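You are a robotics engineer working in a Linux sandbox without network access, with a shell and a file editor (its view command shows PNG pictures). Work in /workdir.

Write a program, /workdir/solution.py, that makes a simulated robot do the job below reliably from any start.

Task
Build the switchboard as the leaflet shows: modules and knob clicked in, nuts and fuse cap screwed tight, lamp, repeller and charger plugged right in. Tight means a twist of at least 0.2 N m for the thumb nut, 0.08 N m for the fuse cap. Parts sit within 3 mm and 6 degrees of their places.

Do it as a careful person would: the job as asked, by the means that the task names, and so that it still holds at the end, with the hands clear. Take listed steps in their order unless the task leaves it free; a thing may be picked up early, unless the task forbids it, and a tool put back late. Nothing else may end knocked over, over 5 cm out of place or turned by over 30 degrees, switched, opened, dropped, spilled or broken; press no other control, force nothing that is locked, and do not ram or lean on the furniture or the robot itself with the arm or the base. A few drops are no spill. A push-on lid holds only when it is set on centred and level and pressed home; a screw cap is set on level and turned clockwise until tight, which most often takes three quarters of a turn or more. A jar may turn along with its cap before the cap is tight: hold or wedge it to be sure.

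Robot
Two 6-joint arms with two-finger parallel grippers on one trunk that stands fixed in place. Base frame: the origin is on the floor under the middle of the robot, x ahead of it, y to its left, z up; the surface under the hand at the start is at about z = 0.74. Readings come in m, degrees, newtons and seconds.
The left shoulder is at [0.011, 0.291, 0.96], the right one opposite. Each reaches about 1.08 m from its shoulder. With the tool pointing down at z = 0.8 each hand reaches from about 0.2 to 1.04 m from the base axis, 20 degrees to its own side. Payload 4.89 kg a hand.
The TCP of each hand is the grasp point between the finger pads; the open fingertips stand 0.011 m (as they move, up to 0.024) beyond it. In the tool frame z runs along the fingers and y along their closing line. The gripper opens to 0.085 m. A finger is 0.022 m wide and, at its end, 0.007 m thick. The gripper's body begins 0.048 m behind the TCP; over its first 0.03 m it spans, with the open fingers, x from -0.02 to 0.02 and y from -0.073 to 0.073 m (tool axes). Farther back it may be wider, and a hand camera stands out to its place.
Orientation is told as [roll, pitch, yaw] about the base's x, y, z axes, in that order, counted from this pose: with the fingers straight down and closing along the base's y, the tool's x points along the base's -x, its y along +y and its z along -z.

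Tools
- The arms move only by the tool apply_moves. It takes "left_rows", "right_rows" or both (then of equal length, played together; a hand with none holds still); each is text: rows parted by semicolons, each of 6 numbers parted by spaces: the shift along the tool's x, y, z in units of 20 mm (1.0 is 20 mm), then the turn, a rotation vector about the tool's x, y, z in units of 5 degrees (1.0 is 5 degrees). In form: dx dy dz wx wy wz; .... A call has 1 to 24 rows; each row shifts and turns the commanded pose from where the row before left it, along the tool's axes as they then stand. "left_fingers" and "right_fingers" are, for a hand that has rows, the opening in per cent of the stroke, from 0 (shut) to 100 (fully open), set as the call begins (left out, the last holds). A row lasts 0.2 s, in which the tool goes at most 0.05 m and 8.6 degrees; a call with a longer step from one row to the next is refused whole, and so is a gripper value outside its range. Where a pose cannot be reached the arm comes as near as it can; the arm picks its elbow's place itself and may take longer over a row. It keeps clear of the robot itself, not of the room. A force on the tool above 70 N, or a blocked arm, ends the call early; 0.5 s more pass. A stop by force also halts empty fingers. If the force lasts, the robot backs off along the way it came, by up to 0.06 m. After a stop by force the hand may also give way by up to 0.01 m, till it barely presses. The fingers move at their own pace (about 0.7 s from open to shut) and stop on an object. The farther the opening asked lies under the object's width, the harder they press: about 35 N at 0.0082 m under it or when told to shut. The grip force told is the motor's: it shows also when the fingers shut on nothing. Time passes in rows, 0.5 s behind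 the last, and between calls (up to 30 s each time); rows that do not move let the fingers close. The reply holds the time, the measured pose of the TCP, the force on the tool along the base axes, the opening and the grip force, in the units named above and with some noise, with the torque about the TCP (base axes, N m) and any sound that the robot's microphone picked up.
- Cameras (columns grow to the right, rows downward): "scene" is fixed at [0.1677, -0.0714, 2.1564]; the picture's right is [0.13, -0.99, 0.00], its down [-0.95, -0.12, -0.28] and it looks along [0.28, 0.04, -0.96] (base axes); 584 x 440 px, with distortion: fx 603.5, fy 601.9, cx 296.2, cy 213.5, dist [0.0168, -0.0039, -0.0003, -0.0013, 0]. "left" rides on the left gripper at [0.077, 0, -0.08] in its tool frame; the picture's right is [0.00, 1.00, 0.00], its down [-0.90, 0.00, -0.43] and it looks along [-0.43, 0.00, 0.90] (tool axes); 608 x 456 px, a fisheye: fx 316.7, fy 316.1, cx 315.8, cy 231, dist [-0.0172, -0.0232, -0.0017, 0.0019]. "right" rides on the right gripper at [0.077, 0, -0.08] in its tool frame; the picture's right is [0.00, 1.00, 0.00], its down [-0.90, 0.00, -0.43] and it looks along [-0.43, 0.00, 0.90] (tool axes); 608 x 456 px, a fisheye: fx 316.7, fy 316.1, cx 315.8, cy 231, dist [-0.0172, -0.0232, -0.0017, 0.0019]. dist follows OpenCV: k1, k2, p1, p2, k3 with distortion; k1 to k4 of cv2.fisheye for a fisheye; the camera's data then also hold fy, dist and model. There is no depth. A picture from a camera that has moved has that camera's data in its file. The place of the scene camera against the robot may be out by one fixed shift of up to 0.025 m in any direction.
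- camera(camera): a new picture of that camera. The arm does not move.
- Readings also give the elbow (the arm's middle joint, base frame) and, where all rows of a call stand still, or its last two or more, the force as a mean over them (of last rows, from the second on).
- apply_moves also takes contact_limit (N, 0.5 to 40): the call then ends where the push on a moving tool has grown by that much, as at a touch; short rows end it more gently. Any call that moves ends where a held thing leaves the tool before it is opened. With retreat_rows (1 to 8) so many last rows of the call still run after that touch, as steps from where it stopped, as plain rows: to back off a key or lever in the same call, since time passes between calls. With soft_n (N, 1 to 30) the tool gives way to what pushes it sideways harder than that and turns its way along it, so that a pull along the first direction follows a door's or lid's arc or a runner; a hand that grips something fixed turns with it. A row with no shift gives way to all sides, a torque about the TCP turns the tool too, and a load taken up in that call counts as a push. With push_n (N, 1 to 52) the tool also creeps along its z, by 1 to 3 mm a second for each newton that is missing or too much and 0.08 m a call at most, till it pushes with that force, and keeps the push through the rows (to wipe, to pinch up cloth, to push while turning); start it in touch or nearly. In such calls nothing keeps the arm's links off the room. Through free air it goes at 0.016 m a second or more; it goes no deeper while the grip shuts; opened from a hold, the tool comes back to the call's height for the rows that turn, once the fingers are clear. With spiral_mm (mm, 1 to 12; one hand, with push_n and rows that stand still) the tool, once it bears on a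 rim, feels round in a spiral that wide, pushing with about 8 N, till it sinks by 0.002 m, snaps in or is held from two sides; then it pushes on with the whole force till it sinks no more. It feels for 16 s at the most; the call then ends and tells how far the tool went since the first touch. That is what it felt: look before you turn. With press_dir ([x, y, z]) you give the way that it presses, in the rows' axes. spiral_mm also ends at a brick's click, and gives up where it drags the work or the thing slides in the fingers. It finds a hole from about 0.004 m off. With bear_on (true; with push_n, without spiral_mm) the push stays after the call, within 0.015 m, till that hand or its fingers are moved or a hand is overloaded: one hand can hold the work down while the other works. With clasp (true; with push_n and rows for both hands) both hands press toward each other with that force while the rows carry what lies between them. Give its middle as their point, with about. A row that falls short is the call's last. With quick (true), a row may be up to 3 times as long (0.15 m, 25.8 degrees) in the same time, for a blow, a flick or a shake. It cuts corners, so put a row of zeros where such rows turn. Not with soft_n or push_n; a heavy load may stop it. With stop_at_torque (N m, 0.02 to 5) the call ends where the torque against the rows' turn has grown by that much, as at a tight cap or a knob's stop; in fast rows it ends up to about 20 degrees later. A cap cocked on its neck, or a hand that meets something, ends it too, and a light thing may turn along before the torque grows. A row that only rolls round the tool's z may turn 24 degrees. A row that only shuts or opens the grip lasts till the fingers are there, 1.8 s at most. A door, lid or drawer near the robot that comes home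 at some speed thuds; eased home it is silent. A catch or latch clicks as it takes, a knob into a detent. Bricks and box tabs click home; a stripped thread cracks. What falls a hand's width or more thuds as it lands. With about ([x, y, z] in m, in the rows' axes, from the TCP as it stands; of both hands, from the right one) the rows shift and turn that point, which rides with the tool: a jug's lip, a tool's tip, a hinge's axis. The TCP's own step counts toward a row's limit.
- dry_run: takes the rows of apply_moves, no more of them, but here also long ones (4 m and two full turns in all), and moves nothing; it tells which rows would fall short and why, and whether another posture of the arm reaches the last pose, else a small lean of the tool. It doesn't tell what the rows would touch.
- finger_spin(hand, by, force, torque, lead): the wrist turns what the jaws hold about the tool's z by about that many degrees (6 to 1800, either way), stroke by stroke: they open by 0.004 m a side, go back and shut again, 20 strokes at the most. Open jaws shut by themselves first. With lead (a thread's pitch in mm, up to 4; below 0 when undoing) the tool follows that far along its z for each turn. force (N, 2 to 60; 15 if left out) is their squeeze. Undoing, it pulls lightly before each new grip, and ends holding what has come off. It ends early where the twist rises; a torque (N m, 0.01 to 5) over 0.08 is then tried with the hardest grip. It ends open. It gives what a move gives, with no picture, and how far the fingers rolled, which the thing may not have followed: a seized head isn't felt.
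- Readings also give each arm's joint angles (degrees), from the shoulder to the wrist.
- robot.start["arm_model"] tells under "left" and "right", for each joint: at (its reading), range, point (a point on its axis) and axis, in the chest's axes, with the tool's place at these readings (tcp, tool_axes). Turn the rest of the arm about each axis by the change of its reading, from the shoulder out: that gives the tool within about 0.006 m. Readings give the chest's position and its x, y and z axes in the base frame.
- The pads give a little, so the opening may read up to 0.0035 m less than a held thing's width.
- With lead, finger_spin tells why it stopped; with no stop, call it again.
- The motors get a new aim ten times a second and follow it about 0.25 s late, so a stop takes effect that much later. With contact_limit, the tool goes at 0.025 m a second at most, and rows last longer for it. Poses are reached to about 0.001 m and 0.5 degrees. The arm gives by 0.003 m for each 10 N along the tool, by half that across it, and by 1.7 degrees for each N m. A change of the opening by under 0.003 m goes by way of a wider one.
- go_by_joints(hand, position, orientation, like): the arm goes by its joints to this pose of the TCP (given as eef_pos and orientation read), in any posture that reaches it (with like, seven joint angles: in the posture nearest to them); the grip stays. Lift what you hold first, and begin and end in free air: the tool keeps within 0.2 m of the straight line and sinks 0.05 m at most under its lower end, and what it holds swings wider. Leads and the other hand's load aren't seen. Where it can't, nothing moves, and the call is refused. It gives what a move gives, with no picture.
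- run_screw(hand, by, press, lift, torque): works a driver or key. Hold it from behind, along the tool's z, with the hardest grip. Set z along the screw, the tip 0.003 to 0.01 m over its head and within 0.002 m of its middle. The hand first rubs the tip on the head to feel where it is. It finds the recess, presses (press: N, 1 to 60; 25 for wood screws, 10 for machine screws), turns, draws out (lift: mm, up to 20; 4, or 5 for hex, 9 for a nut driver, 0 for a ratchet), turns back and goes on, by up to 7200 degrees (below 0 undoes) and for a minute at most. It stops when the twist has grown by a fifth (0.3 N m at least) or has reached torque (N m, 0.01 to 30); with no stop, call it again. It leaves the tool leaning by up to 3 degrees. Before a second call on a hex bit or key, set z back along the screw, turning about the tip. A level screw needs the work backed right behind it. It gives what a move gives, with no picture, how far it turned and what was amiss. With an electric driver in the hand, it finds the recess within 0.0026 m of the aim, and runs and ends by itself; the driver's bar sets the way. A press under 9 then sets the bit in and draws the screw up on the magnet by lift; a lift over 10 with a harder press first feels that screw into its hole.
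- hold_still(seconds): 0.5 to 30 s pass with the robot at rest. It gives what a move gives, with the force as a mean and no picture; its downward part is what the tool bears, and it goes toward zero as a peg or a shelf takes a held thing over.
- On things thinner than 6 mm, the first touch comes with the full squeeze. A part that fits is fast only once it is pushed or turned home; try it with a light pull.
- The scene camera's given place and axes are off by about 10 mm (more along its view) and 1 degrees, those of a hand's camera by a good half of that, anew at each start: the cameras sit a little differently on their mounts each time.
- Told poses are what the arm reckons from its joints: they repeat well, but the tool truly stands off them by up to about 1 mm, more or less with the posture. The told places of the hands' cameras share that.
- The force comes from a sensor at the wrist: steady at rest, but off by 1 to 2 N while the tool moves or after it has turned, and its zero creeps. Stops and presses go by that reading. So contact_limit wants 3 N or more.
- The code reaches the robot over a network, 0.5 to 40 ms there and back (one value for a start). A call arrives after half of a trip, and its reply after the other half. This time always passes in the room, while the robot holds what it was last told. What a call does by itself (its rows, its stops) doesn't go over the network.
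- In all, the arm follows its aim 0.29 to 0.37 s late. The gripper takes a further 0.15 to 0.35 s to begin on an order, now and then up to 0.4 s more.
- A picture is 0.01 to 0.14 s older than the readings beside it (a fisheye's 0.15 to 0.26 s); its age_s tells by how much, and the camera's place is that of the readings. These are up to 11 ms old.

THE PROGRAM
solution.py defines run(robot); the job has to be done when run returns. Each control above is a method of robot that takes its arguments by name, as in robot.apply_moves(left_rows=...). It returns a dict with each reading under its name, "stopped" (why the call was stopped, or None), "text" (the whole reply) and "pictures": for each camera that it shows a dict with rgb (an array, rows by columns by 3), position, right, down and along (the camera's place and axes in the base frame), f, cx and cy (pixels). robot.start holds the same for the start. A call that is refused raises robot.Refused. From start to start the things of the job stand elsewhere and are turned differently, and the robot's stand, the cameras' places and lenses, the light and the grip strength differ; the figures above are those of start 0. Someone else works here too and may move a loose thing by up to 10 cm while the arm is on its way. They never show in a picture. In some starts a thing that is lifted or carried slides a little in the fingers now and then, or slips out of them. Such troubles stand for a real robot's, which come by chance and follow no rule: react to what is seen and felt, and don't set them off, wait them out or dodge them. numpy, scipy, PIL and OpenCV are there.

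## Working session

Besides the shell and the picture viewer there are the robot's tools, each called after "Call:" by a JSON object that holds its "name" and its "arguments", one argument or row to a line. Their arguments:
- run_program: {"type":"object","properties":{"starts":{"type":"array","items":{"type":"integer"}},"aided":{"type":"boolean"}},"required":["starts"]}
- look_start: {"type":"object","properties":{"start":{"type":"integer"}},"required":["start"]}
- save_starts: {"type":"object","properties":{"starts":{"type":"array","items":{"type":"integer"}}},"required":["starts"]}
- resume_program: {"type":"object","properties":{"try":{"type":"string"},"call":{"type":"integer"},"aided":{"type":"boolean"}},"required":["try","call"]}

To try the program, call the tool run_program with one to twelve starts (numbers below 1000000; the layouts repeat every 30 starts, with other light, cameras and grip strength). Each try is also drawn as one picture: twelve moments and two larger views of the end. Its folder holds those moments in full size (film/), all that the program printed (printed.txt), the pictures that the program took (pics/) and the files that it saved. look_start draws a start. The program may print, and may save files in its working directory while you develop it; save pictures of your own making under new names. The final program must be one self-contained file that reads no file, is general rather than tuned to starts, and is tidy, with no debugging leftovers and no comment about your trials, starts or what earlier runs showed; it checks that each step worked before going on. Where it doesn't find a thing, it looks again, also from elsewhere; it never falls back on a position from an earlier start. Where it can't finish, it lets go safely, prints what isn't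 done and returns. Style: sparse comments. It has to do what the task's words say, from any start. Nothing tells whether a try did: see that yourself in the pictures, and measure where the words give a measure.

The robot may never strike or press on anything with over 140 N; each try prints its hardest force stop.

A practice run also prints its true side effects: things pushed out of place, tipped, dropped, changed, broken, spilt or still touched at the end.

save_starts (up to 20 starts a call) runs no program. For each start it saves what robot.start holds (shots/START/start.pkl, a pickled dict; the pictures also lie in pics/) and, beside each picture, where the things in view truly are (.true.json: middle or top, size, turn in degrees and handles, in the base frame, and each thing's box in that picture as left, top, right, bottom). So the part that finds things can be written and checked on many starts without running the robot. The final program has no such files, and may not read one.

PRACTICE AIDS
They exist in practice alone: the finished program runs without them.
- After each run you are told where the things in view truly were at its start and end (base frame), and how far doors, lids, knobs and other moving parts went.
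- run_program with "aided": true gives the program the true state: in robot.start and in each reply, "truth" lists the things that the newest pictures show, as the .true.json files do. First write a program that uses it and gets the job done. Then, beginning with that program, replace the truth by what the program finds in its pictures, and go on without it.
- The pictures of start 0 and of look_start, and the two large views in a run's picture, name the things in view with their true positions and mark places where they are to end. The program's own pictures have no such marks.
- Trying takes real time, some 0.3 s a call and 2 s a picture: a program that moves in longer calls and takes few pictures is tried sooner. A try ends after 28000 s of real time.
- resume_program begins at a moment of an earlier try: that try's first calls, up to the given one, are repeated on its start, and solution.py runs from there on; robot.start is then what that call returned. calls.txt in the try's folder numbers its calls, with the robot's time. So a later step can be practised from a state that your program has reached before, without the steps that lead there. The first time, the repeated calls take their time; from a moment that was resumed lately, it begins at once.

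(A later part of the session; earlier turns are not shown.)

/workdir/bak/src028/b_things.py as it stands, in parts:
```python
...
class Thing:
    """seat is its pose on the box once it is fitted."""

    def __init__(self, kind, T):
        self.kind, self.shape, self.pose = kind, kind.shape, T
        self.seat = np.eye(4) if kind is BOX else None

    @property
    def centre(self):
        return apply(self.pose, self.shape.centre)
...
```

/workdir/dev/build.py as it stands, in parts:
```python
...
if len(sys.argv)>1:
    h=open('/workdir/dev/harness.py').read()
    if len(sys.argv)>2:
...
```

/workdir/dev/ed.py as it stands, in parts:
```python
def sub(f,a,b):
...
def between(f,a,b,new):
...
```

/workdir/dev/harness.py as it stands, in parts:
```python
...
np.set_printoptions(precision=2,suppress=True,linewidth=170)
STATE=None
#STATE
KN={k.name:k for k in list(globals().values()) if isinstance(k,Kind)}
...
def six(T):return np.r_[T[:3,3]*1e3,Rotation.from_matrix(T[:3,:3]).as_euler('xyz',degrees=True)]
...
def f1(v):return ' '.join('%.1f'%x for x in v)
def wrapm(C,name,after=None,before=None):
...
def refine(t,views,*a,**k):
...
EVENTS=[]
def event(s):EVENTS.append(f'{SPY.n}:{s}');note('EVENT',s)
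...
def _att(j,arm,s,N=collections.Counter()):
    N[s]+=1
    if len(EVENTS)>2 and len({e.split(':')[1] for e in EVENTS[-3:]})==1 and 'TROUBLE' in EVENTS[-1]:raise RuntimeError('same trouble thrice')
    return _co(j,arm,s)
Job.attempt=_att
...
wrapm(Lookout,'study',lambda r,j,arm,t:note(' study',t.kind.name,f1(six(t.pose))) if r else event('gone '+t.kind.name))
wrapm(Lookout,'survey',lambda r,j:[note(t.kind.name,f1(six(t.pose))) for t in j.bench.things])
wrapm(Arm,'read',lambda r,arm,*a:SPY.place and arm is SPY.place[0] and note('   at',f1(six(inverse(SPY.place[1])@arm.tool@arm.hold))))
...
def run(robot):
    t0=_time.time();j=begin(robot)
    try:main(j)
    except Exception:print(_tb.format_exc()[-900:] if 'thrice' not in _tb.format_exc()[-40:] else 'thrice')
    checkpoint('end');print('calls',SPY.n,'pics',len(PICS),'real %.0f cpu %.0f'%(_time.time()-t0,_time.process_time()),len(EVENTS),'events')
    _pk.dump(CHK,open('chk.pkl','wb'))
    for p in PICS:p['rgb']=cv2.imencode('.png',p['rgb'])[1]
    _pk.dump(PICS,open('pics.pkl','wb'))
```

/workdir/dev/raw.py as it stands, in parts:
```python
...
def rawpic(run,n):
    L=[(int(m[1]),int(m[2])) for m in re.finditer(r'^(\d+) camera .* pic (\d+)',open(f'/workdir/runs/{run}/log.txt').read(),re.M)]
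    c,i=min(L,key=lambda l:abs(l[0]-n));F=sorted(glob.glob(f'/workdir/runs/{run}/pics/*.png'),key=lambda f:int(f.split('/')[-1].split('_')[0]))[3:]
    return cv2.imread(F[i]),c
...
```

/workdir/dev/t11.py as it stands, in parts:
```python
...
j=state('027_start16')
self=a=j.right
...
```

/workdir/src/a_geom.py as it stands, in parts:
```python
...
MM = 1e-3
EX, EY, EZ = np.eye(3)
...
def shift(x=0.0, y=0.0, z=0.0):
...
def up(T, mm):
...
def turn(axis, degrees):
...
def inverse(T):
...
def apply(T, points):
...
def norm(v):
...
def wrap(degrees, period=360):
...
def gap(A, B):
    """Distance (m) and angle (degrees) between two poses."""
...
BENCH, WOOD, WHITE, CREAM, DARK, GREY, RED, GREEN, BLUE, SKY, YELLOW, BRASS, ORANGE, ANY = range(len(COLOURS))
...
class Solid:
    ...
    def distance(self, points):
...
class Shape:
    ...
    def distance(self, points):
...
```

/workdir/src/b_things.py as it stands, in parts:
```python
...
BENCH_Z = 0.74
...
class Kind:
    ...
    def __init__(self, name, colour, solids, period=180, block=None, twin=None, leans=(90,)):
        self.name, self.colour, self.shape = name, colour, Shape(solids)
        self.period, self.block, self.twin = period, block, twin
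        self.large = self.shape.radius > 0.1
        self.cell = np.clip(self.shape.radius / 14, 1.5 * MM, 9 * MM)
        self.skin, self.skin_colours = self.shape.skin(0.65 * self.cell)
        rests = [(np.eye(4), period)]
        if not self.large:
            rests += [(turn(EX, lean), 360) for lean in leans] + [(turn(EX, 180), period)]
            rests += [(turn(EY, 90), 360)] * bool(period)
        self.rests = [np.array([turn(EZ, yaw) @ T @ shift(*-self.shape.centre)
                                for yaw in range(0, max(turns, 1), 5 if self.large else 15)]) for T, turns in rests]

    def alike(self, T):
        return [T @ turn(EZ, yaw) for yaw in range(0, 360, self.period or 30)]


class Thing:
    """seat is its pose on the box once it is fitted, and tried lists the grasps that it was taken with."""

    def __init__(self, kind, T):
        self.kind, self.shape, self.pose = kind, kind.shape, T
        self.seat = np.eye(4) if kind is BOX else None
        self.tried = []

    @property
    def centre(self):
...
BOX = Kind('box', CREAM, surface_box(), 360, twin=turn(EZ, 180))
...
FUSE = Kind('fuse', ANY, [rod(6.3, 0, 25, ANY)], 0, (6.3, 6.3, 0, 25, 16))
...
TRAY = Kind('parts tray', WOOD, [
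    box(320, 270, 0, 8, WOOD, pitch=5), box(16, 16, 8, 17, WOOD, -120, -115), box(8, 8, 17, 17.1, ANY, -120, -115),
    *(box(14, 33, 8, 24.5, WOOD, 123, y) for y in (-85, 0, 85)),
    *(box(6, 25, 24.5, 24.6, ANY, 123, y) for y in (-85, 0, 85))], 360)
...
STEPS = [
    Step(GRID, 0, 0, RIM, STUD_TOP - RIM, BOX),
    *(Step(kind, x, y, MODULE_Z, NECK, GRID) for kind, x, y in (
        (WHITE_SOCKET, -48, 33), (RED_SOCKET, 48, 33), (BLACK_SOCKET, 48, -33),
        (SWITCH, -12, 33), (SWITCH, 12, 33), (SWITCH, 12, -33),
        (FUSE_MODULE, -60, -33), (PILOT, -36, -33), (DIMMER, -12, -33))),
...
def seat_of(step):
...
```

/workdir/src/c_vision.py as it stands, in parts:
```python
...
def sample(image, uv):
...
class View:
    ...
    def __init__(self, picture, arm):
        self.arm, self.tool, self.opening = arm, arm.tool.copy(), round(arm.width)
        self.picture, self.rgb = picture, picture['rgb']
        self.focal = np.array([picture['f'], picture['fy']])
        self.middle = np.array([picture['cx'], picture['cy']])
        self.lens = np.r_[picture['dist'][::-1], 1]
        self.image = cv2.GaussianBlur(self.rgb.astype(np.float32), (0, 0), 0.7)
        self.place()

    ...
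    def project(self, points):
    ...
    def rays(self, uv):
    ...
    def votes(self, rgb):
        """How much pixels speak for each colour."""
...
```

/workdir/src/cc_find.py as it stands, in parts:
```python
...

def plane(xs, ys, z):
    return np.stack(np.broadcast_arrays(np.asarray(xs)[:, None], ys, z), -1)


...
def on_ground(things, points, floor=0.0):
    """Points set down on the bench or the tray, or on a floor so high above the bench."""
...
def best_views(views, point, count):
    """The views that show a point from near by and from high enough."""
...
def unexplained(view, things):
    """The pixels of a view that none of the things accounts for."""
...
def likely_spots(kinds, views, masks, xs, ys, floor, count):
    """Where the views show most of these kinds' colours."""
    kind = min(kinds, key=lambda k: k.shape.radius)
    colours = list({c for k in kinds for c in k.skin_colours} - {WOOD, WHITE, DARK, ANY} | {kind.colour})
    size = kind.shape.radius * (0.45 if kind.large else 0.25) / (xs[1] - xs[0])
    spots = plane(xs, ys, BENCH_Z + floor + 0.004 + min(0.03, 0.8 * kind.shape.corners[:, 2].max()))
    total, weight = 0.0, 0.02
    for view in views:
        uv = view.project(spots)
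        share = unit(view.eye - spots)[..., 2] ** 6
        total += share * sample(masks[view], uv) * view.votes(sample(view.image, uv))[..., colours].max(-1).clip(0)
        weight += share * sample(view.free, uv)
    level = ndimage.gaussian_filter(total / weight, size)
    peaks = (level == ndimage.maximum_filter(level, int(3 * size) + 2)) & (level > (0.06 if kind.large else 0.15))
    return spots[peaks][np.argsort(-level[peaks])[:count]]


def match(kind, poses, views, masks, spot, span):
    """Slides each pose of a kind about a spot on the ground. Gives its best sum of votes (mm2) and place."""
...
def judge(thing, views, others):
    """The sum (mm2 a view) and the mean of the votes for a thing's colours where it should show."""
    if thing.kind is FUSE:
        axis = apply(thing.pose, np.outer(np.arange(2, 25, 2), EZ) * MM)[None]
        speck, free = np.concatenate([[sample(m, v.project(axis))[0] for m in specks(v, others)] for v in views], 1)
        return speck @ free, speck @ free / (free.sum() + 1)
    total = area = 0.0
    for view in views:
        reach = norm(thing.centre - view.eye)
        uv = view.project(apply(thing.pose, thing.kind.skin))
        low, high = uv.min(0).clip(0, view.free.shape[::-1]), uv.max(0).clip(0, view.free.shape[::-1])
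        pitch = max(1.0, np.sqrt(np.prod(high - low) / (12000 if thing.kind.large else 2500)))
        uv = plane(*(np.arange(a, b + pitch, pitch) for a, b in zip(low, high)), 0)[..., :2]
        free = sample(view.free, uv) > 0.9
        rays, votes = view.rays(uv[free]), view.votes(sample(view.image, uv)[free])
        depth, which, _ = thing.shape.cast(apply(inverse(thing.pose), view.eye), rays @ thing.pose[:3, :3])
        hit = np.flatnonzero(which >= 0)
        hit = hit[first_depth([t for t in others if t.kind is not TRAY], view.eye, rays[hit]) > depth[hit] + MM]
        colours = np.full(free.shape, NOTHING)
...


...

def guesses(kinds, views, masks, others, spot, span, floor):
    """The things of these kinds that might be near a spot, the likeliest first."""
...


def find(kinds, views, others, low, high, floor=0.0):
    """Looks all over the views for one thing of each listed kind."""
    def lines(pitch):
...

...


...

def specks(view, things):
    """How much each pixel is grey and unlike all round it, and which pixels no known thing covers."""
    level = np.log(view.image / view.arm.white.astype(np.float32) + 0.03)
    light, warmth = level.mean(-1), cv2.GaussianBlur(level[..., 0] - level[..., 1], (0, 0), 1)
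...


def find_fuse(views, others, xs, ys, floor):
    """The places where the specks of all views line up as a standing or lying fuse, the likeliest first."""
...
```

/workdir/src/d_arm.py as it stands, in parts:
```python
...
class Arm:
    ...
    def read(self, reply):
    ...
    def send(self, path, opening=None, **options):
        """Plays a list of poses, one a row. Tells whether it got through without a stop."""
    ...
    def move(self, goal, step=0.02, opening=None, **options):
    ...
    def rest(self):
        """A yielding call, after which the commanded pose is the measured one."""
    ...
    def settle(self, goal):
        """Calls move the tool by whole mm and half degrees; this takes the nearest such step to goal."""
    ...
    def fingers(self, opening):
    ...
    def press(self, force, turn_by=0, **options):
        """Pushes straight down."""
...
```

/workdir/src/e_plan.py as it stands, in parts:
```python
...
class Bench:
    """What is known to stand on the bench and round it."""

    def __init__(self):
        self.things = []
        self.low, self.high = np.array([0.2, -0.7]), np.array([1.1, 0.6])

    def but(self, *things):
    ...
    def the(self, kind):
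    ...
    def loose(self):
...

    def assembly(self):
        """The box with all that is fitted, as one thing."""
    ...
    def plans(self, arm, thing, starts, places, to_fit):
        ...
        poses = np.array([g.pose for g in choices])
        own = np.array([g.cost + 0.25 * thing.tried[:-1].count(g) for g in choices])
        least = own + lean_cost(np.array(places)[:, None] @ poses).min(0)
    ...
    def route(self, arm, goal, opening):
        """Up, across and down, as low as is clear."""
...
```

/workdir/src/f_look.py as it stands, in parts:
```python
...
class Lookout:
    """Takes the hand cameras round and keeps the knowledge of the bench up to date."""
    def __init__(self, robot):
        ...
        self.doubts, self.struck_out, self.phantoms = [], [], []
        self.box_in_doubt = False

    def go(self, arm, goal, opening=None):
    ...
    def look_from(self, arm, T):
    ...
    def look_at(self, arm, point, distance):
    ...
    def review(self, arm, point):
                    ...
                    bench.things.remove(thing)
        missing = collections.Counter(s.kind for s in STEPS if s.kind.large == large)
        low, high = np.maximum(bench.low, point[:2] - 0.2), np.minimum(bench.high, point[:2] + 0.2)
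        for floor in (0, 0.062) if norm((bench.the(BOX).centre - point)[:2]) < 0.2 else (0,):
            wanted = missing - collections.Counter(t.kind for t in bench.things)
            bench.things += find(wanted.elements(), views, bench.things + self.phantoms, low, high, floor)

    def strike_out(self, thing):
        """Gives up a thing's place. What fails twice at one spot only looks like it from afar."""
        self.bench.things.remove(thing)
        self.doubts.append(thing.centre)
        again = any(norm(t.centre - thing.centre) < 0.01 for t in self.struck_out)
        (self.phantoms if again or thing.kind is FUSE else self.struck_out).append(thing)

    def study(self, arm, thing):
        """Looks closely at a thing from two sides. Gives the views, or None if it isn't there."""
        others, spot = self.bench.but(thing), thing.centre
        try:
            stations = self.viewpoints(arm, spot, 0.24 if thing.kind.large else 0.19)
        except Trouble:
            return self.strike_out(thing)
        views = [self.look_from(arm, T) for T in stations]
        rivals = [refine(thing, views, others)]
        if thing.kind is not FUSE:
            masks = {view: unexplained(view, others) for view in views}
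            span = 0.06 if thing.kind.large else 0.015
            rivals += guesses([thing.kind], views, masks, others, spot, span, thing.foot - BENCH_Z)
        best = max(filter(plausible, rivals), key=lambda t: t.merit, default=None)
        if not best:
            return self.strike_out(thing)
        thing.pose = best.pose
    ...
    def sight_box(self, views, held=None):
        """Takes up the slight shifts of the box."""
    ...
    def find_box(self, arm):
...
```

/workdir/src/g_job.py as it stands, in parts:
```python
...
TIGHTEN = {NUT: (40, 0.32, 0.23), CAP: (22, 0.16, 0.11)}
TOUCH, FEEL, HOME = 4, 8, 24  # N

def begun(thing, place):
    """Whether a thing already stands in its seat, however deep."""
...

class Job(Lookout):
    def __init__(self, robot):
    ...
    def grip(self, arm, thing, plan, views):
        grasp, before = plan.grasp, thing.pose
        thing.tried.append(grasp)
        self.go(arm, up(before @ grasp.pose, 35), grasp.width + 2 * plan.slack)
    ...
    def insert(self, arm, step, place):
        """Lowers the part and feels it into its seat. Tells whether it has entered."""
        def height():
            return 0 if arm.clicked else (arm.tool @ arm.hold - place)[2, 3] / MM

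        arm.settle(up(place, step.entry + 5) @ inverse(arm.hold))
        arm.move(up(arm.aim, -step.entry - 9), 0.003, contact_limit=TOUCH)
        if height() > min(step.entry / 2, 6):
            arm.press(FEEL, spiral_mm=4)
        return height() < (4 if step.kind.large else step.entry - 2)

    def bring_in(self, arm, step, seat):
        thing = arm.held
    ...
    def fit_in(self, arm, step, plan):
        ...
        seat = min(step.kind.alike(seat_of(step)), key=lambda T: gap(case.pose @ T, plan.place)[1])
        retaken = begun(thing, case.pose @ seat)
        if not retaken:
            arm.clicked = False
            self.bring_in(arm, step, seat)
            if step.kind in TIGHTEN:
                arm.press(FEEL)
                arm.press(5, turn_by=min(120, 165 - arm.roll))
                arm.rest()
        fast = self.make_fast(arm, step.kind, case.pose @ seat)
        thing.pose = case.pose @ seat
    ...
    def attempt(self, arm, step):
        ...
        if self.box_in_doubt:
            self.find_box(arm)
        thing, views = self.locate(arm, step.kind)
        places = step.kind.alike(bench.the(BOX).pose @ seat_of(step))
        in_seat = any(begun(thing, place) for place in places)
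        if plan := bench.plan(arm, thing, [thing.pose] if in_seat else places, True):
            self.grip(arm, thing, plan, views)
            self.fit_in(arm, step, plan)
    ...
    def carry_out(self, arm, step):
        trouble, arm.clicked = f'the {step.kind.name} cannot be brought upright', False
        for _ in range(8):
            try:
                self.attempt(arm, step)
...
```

```bash
cd /workdir && cp -r src bak/src029
python - <<'E'
import sys
sys.path.insert(0,'/workdir/dev')
from ed import *
f='src/b_things.py'
between(f,"        rests = [(np.eye(4), period)]","    def alike",'''        lying = [(lean, 0) for lean in leans] + [(180, 0)] + [(90, 90)] * bool(period)
        self.rests = [self.turned(*rest) for rest in [(0, 0)] + lying * (not self.large)]

    def turned(self, lean, side):
        """The poses, about its centre, in which it leans so far toward one of its sides."""
        turns = 360 if lean % 180 else max(self.period, 1)
        return np.array([turn(EZ, yaw) @ turn(EX, lean) @ turn(EZ, side) @ shift(*-self.shape.centre)
                         for yaw in range(0, turns, 5 if self.large else 15)])

    @functools.cached_property
    def tumbles(self):
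        """Its rests, and the ways in which it may lean on something."""
        leans = (13, 27, 42) if self.large else (22, 45, 68, 112, 135, 158)
        return self.rests + [self.turned(lean, side) for lean in leans for side in range(0, 180, 45 if self.period else 180)
                             if self.large or side % 90 == 0 or lean % 45 == 0]

''')
sub(f,'''    """seat is its pose on the box once it is fitted, and tried lists the grasps that it was taken with."""''','''    """seat is its pose on the box once it is fitted."""''')
sub(f,"        self.tried = []\n","")

f='src/cc_find.py'
between(f,"def guesses(","def find(",'''def guesses(kinds, views, masks, others, spots, span, any_way=False):
    """The things of these kinds that might rest near the spots, the likeliest first."""
    large = kinds[0].large
    rough = []
    for kind, spot in itertools.product(kinds, spots if views else ()):
        for poses in kind.tumbles if any_way else kind.rests:
            found = sorted(match(kind, poses, views, masks, spot, span), key=lambda f: -f[0])
            other = [f for f in found if abs(wrap(gap(f[1], found[0][1])[1], 180 if len(poses) < 24 else 360)) > 50]
            rough += [(score, Thing(kind, T)) for score, T in found[:1] + other[:1]]
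    rough.sort(key=lambda r: -r[0])
    style = LOOSE_FIT if large else ROUGH_FIT if any_way else ()
    fine = [refine(thing, views, others, *style) for score, thing in rough[:25 if any_way else 7]
            if score > 0.7 * rough[0][0] > 0]
    return sorted(fine, key=lambda t: -t.merit)


''')
sub(f,"def plane(xs","LOOSE_FIT = (20, 12, 6, 3), (10, 10, 8, 4, 4, 4)\nROUGH_FIT = (12, 8, 5, 3), (5, 5, 5, 10, 10, 10)\n\n\ndef plane(xs")
between(f,"def find(","def specks(",'''def lines(low, high, pitch):
    return [np.arange(a + 0.01, b - 0.01, pitch) for a, b in zip(low, high)]


def find(kinds, views, others, low, high, any_way=False):
    """Looks all over the views for one thing of each listed kind."""
    wanted, found = list(kinds), []
    for colour in (CREAM, GREY, WOOD, RED, GREEN, YELLOW, BRASS, WHITE, BLUE, DARK):
        tried = []
        while group := list(dict.fromkeys(k for k in wanted if k.colour == colour)):
            known = others + found
            masks = {view: unexplained(view, known) for view in views}
            count = sum(k.colour == colour for k in wanted) + 4
            pitch, span, shown = (0.008, 0.1, 5) if group[0].large else (0.004, 0.025, 4)
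            spots = [s for s in likely_spots(group, views, masks, *lines(low, high, pitch), 0, count)
                     if all(norm(s - t) > 0.006 for t in tried)]
            tried += spots
            things = [t for s in spots for t in
                      guesses(group, best_views(views, s, shown), masks, known, [on_ground(known, s)], span, any_way)]
            for thing in sorted(filter(plausible, things), key=lambda t: -t.merit):
                inside = min(np.r_[thing.centre[:2] - low, high - thing.centre[:2]]) > 0.015
                if thing.kind in wanted and inside and not any(overlap(thing, t) for t in others + found):
                    wanted.remove(thing.kind)
                    found.append(thing)
            if len(known) == len(others + found):
                break
    if FUSE in wanted:
        found += find_fuse(views, others + found, *lines(low, high, 0.0015), 0)[:1]
    return found


def novelty(view, before, moved_by):
    """The view with all that an earlier one from the same place shows too painted over like the bench."""
    uv = plane(*map(np.arange, view.free.shape), 0)[..., 1::-1]
    was = sample(before.image, before.project(apply(inverse(moved_by), view.eye + 0.27 * view.rays(uv))))
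    near = np.ones((3, 3), np.uint8)
    change = np.maximum(view.image - cv2.dilate(was, near), cv2.erode(was, near) - view.image).max(-1)
    fresh = cv2.morphologyEx((change > 4 + 0.08 * was.mean(-1)).astype(np.uint8), cv2.MORPH_OPEN, near)
    fresh = cv2.erode(cv2.dilate(fresh, near, iterations=5), near, iterations=3)
    painted = copy.copy(view)
    painted.colours = np.where(fresh[..., None], view.image, view.arm.white.astype(np.float32))
    return painted


def find_fallen(kind, views, others, low, high, hints):
    """Looks for a thing that may lie any way up and at any height. hints are poses worth trying."""
    if kind is FUSE:
        found = [t for floor in (0.018, 0.067) for t in find_fuse(views, others, *lines(low, high, 0.0015), floor)]
    else:
        masks = {view: view.free for view in views}
        pitch, span = (0.008, 0.08) if kind.large else (0.004, 0.02)
        spots = [on_ground(others, spot, floor) for floor in np.arange(0, 0.08, 0.025 if kind.large else 0.01)
                 for spot in likely_spots([kind], views, masks, *lines(low, high, pitch), floor, 1)]
        found = guesses([kind], views, masks, others, spots, span, True)
    found += [refine(Thing(kind, T), views, others, *ROUGH_FIT) for T in hints]
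    found = [refine(t, views, others, (5, 3)) for t in found if borne(t, others)]
    return max(filter(plausible, found), key=lambda t: t.merit, default=None)


def depths(a, b):
    return -b.shape.distance(apply(inverse(b.pose) @ a.pose, a.kind.skin))


def overlap(a, b):
    return b.kind is not TRAY and (depths(a, b) > 0).mean() > 0.1


def borne(thing, others):
    """Whether a thing lies on something."""
    return max(BENCH_Z - thing.foot, *(depths(thing, t).max() for t in others)) > (-0.014 if thing.kind.large else -0.004)


''')
s=open('/workdir/'+f).read()
s=s.replace("view.votes(sample(view.image, uv))","view.votes(sample(view.colours, uv))").replace("view.votes(sample(view.image, uv)[free])","view.votes(sample(view.colours, uv)[free])").replace("level = np.log(view.image /","level = np.log(view.colours /")
open('/workdir/'+f,'w').write(s)
sub('src/c_vision.py',"self.image = cv2","self.image = self.colours = cv2")

f='src/e_plan.py'
sub(f,"0.25 * thing.tried[:-1].count(g)","0.25 * self.tried[:-1].count(g)")
sub(f,'''    """What is known to stand on the bench and round it."""

    def __init__(self):
        self.things = []''','''    """What is known to stand on the bench and round it. tried lists the grasps used in the present step."""

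    def __init__(self):
        self.things, self.tried = [], []''')
sub(f,'''    def assembly(self):''','''    def missing(self):
        return collections.Counter(s.kind for s in STEPS) - collections.Counter(t.kind for t in self.things)

    def over_box(self, thing):
        return (np.abs(apply(inverse(self.the(BOX).pose), thing.centre)) < BOX.shape.corners.max(0))[:2].all()

    def assembly(self):''')

f='src/f_look.py'
between(f,"        missing = collections.Counter","    def strike_out",'''        low, high = np.maximum(bench.low, point[:2] - 0.2), np.minimum(bench.high, point[:2] + 0.2)
        for any_way in (False, True):
            wanted = [kind for kind in bench.missing().elements() if kind.large == large]
            bench.things += find(wanted, views, bench.things + self.phantoms, low, high, any_way)

    def note_box(self, arm):
        """Keeps views of the box as it is now, so as to tell later what has come to lie on it."""
        case = self.bench.the(BOX)
        views = self.look_at(arm, case.centre, 0.36 if arm is self.left else 0.27)
        self.sight_box(views)
        self.noted = views, case.pose

    def search_box(self, arm, step):
        """Looks for a step's part on the box and close by it."""
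        bench, case = self.bench, self.bench.the(BOX)
        unsure = [t for t in bench.loose() if t.kind is step.kind and bench.over_box(t)]
        bench.things = bench.but(*unsure)
        if bench.missing()[step.kind]:
            earlier, then = self.noted
            views = [self.look_from(arm, case.pose @ inverse(then) @ view.tool) for view in earlier]
            if not step.kind.large:
                self.sight_box(views)
            views = [novelty(view, before, case.pose @ inverse(then)) for view, before in zip(views, earlier)]
            hints = [t.pose for t in unsure] + [up(case.pose @ seat_of(step), step.entry * s) for s in (0, 0.5, 1)]
            if thing := find_fallen(step.kind, views, bench.things, case.centre[:2] - 0.2, case.centre[:2] + 0.2, hints):
                bench.things.insert(0, thing)

''')
between(f,"        if thing.kind is not FUSE:\n            masks","        if not best:",'''        if thing.kind is not FUSE and not self.bench.over_box(thing):
            masks = {view: unexplained(view, others) for view in views}
            search = [thing.kind], views, masks, others, [on_ground(others, spot, thing.foot - BENCH_Z)]
            span = 0.06 if thing.kind.large else 0.015
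            rivals += guesses(*search, span)
            if max(rivals, key=lambda t: t.merit).support < 0.55:
                rivals += guesses(*search, span, True)
        best = max(filter(plausible, rivals), key=lambda t: t.merit, default=None)
''')
sub(f,"        self.box_in_doubt = False\n","        self.box_in_doubt, self.noted = False, None\n")

f='src/g_job.py'
between(f,"def begun(","class Job",'''def entered(step, height):
    return height < (4 if step.kind.large else step.entry - 2) * MM


def begun(step, thing, place):
    """Whether a thing has already entered its seat."""
    turned = gap(thing.pose, place)[1] if thing.kind.period else thing.tilt
    off = (thing.pose - place)[:3, 3]
    return norm(off[:2]) < 2.5 * MM and turned < 8 and entered(step, off[2])


''')
sub(f,"thing.tried.append(grasp)","self.bench.tried.append(grasp)")
between(f,"        def height():","    def bring_in",'''        def height():
            return 0 if arm.clicked else (arm.tool @ arm.hold - place)[2, 3]

        arm.settle(up(place, step.entry + 5) @ inverse(arm.hold))
        arm.move(up(arm.aim, -step.entry - 9), 0.003, contact_limit=TOUCH)
        if height() > min(step.entry / 2, 6) * MM:
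            arm.press(FEEL, spiral_mm=4)
        return entered(step, height())

''')
sub(f,'''        retaken = begun(thing, case.pose @ seat)
        if not retaken:
            arm.clicked = False
            self.bring_in(arm, step, seat)
            if step.kind in TIGHTEN:
                arm.press(FEEL)
                arm.press(5, turn_by=min(120, 165 - arm.roll))
                arm.rest()
''','''        retaken = begun(step, thing, case.pose @ seat)
        if not retaken:
            arm.clicked = False
            self.bring_in(arm, step, seat)
        if step.kind in TIGHTEN and not (retaken and (thing.pose - case.pose @ seat)[2, 3] < 3 * MM):
            arm.press(FEEL)
            arm.press(5, turn_by=min(120, 165 - arm.roll))
            arm.rest()
''')
sub(f,'''            self.find_box(arm)
        thing, views''','''            self.find_box(arm)
        if self.noted:
            self.search_box(arm, step)
        else:
            self.note_box(arm)
        thing, views''')
sub(f,"any(begun(thing, place) for","any(begun(step, thing, place) for")
sub(f,'''False
        for _ in range(8):''','''False
        self.noted, self.bench.tried = None, []
        for _ in range(10):''')
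f='dev/harness.py'
sub(f,"wrapm(Lookout,'survey'","wrapm(Lookout,'search_box',before=lambda j,arm,s:j.bench.missing()[s.kind] or any(j.bench.over_box(t) for t in j.bench.loose()) and 0)\n_ff=find_fallen\ndef find_fallen(kind,views,others,low,high,hints):\n    t=_ff(kind,views,others,low,high,hints);FALLS.append(dict(kind=kind.name,views=[v.number for v in views],before=[v.number for v in JOB.noted[0]],then=JOB.noted[1],hints=hints,things=[(t.kind.name,t.pose,t.seat) for t in others],found=t and t.pose,n=SPY.n))\n    event('on box %s %s'%([v.number for v in views],t and f1(six(inverse(JOB.bench.the(BOX).pose)@t.pose))+' s%d l%d'%(100*t.support,100*t.likeness)));return t\nFALLS=[]\nwrapm(Lookout,'survey'")
s=open('/workdir/'+f).read()
s=s.replace("wrapm(Lookout,'search_box',before=lambda j,arm,s:j.bench.missing()[s.kind] or any(j.bench.over_box(t) for t in j.bench.loose()) and 0)\n","")
s=s.replace("_pk.dump(CHK,open('chk.pkl','wb'))","_pk.dump(CHK,open('chk.pkl','wb'));_pk.dump(FALLS,open('falls.pkl','wb'))")
s=s.replace("raise RuntimeError('same trouble thrice')","raise RuntimeError('same trouble thrice')\n    if any('not to be found' in e for e in EVENTS[-1:]) and STRICT:raise RuntimeError('not found thrice')")
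s=s.replace("STATE=None\n","STATE=None;STRICT=False\n")
open('/workdir/'+f,'w').write(s)
E
cat > dev/e5.py <<'E'
# recovery test: the harness itself lets some parts fall on the way to the box
STRICT=True;SHARE=(.7,.3)
_go=Lookout.go;_R={};_SEEN=set()
def _g(j,arm,goal,opening=None):
    if arm.held and _sys._getframe(1).f_code.co_name=='take_aim':
        step=_sys._getframe(1).f_locals['step']
        rng=_R.setdefault(0,np.random.default_rng(int(j.robot.start['pictures']['scene']['rgb'].sum())))
        if step not in _SEEN:
            _SEEN.add(step)
            if rng.random()<SHARE[not step.kind.large]*(1.7 if STEPS.index(step)>10 else 1):
                path=j.bench.route(arm,goal,0);n=min(len(path),int(len(path)*rng.uniform(.45,1.05)))
                arm.send(path[:n]);t=arm.held;w=arm.width
                event('DROP %s at %s'%(t.kind.name,f1(apply(inverse(j.bench.the(BOX).pose),(arm.tool@arm.hold)[:3,3])*1e3)))
                arm.held=None;arm.fingers(w+8);arm.move(up(arm.aim,35));arm.held=t;arm.fingers(0)
    return _go(j,arm,goal,opening)
Lookout.go=_g
E
python dev/build.py dev/e5.py; cat dev/tfind.py; grep -n "floor" src/*.py
```

```text
from lib import *
PARTS=[WHITE_SOCKET,RED_SOCKET,BLACK_SOCKET,SWITCH,SWITCH,SWITCH,FUSE_MODULE,PILOT,DIMMER,NUT,NUT,KNOB,CAP,CHARGER,REPELLER,LAMP]
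NM={BOX:'surface box',GRID:'module grid',COVER:'cover plate',SWITCH:'switch module',PILOT:'pilot module',DIMMER:'dimmer module',FUSE_MODULE:'fuse module',NUT:'thumb nut',CAP:'fuse cap',WHITE_SOCKET:'socket module',RED_SOCKET:'socket module',BLACK_SOCKET:'socket module',FUSE:'cartridge fuse'}
def one(n):
    V,A,tr=load(n);o=room(tr);t0=time.time();L=[v for v in V if v.tag=='lsurvey'];R=[v for v in V if v.tag=='rsurvey']
    lo=(.3,-.57+o[1]);hi=(1.02+o[0],.5)
    th=find([BOX,COVER,GRID],L,[],lo,hi);t1=time.time()
    th+=find([TRAY],R,th,lo,hi);t2=time.time()
    th.append(find_leaflet(L,[]))
    th+=find(PARTS,R,th,lo,hi);t3=time.time();msg=[]
    for k in set(PARTS+[BOX,COVER,GRID,TRAY]):
        if sum(t.kind is k for t in th)<max(1,PARTS.count(k)):msg.append('MISSING '+k.name)
    for t in th:
        c=[q for q in tr if q['name']==NM.get(t.kind)];tilt=angle(t.pose[:3,2],EZ)
        if c:
            q=min(c,key=lambda q:norm(q['centre']-t.centre));d=(t.centre-q['centre'])*1e3;dy=wrap(heading(t.pose[:3,0])-q['yaw'],t.kind.period) if t.kind.period and tilt<45 else 0
            if norm(d)>3 or abs(tilt-q['tilt'])>5 or abs(dy)>3:msg.append(f"{t.kind.name} d={d.round(0)} tilt {tilt:.0f}/{q['tilt']} dyaw {dy:.0f}")
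        if t.kind is TRAY and abs(heading(t.pose[:3,0]))>2:msg.append('tray '+str(six(t.pose)))
        if t.kind is not LEAFLET and (t.support<.5 or t.likeness<.6):msg.append(f'({t.kind.name} s{t.support:.2f} l{t.likeness:.2f})')
    print(n,'%.0f %.0f %.0f'%(t1-t0,t2-t1,t3-t2),'; '.join(msg))
    return [(t.kind.name,t.pose) for t in th]
if __name__=='__main__':
    ns=[int(a) for a in sys.argv[1:]] or range(30);colour_table()
    r=pmap(one,ns)
    if len(ns)==30:pickle.dump(r,open('dev/found.pkl','wb'))
src/c_vision.py:159:        floor = 2.0 + 0.025 * profile[:, 5:-5].mean(-1)
src/c_vision.py:160:        strength = (here >= before) * (here > after) * here ** 2 / (here ** 2 + floor ** 2) * (here > 0.6 * floor)
src/cc_find.py:19:def on_ground(things, points, floor=0.0):
src/cc_find.py:20:    """Points set down on the bench or the tray, or on a floor so high above the bench."""
src/cc_find.py:22:    points[..., 2] = BENCH_Z + np.maximum(floor, TRAY_THICK * MM * (beyond_tray(things, points) < 0))
src/cc_find.py:48:def likely_spots(kinds, views, masks, xs, ys, floor, count):
src/cc_find.py:53:    spots = plane(xs, ys, BENCH_Z + floor + 0.004 + min(0.03, 0.8 * kind.shape.corners[:, 2].max()))
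src/cc_find.py:217:        found = [t for floor in (0.018, 0.067) for t in find_fuse(views, others, *lines(low, high, 0.0015), floor)]
src/cc_find.py:221:        spots = [on_ground(others, spot, floor) for floor in np.arange(0, 0.08, 0.025 if kind.large else 0.01)
src/cc_find.py:222:                 for spot in likely_spots([kind], views, masks, *lines(low, high, pitch), floor, 1)]
src/cc_find.py:262:def find_fuse(views, others, xs, ys, floor):
src/cc_find.py:264:    maps = [specks(view, [t for t in others if not (floor and t.seat is not None)]) for view in views]
src/cc_find.py:265:    feet = on_ground(others, plane(xs, ys, 0), floor)
```

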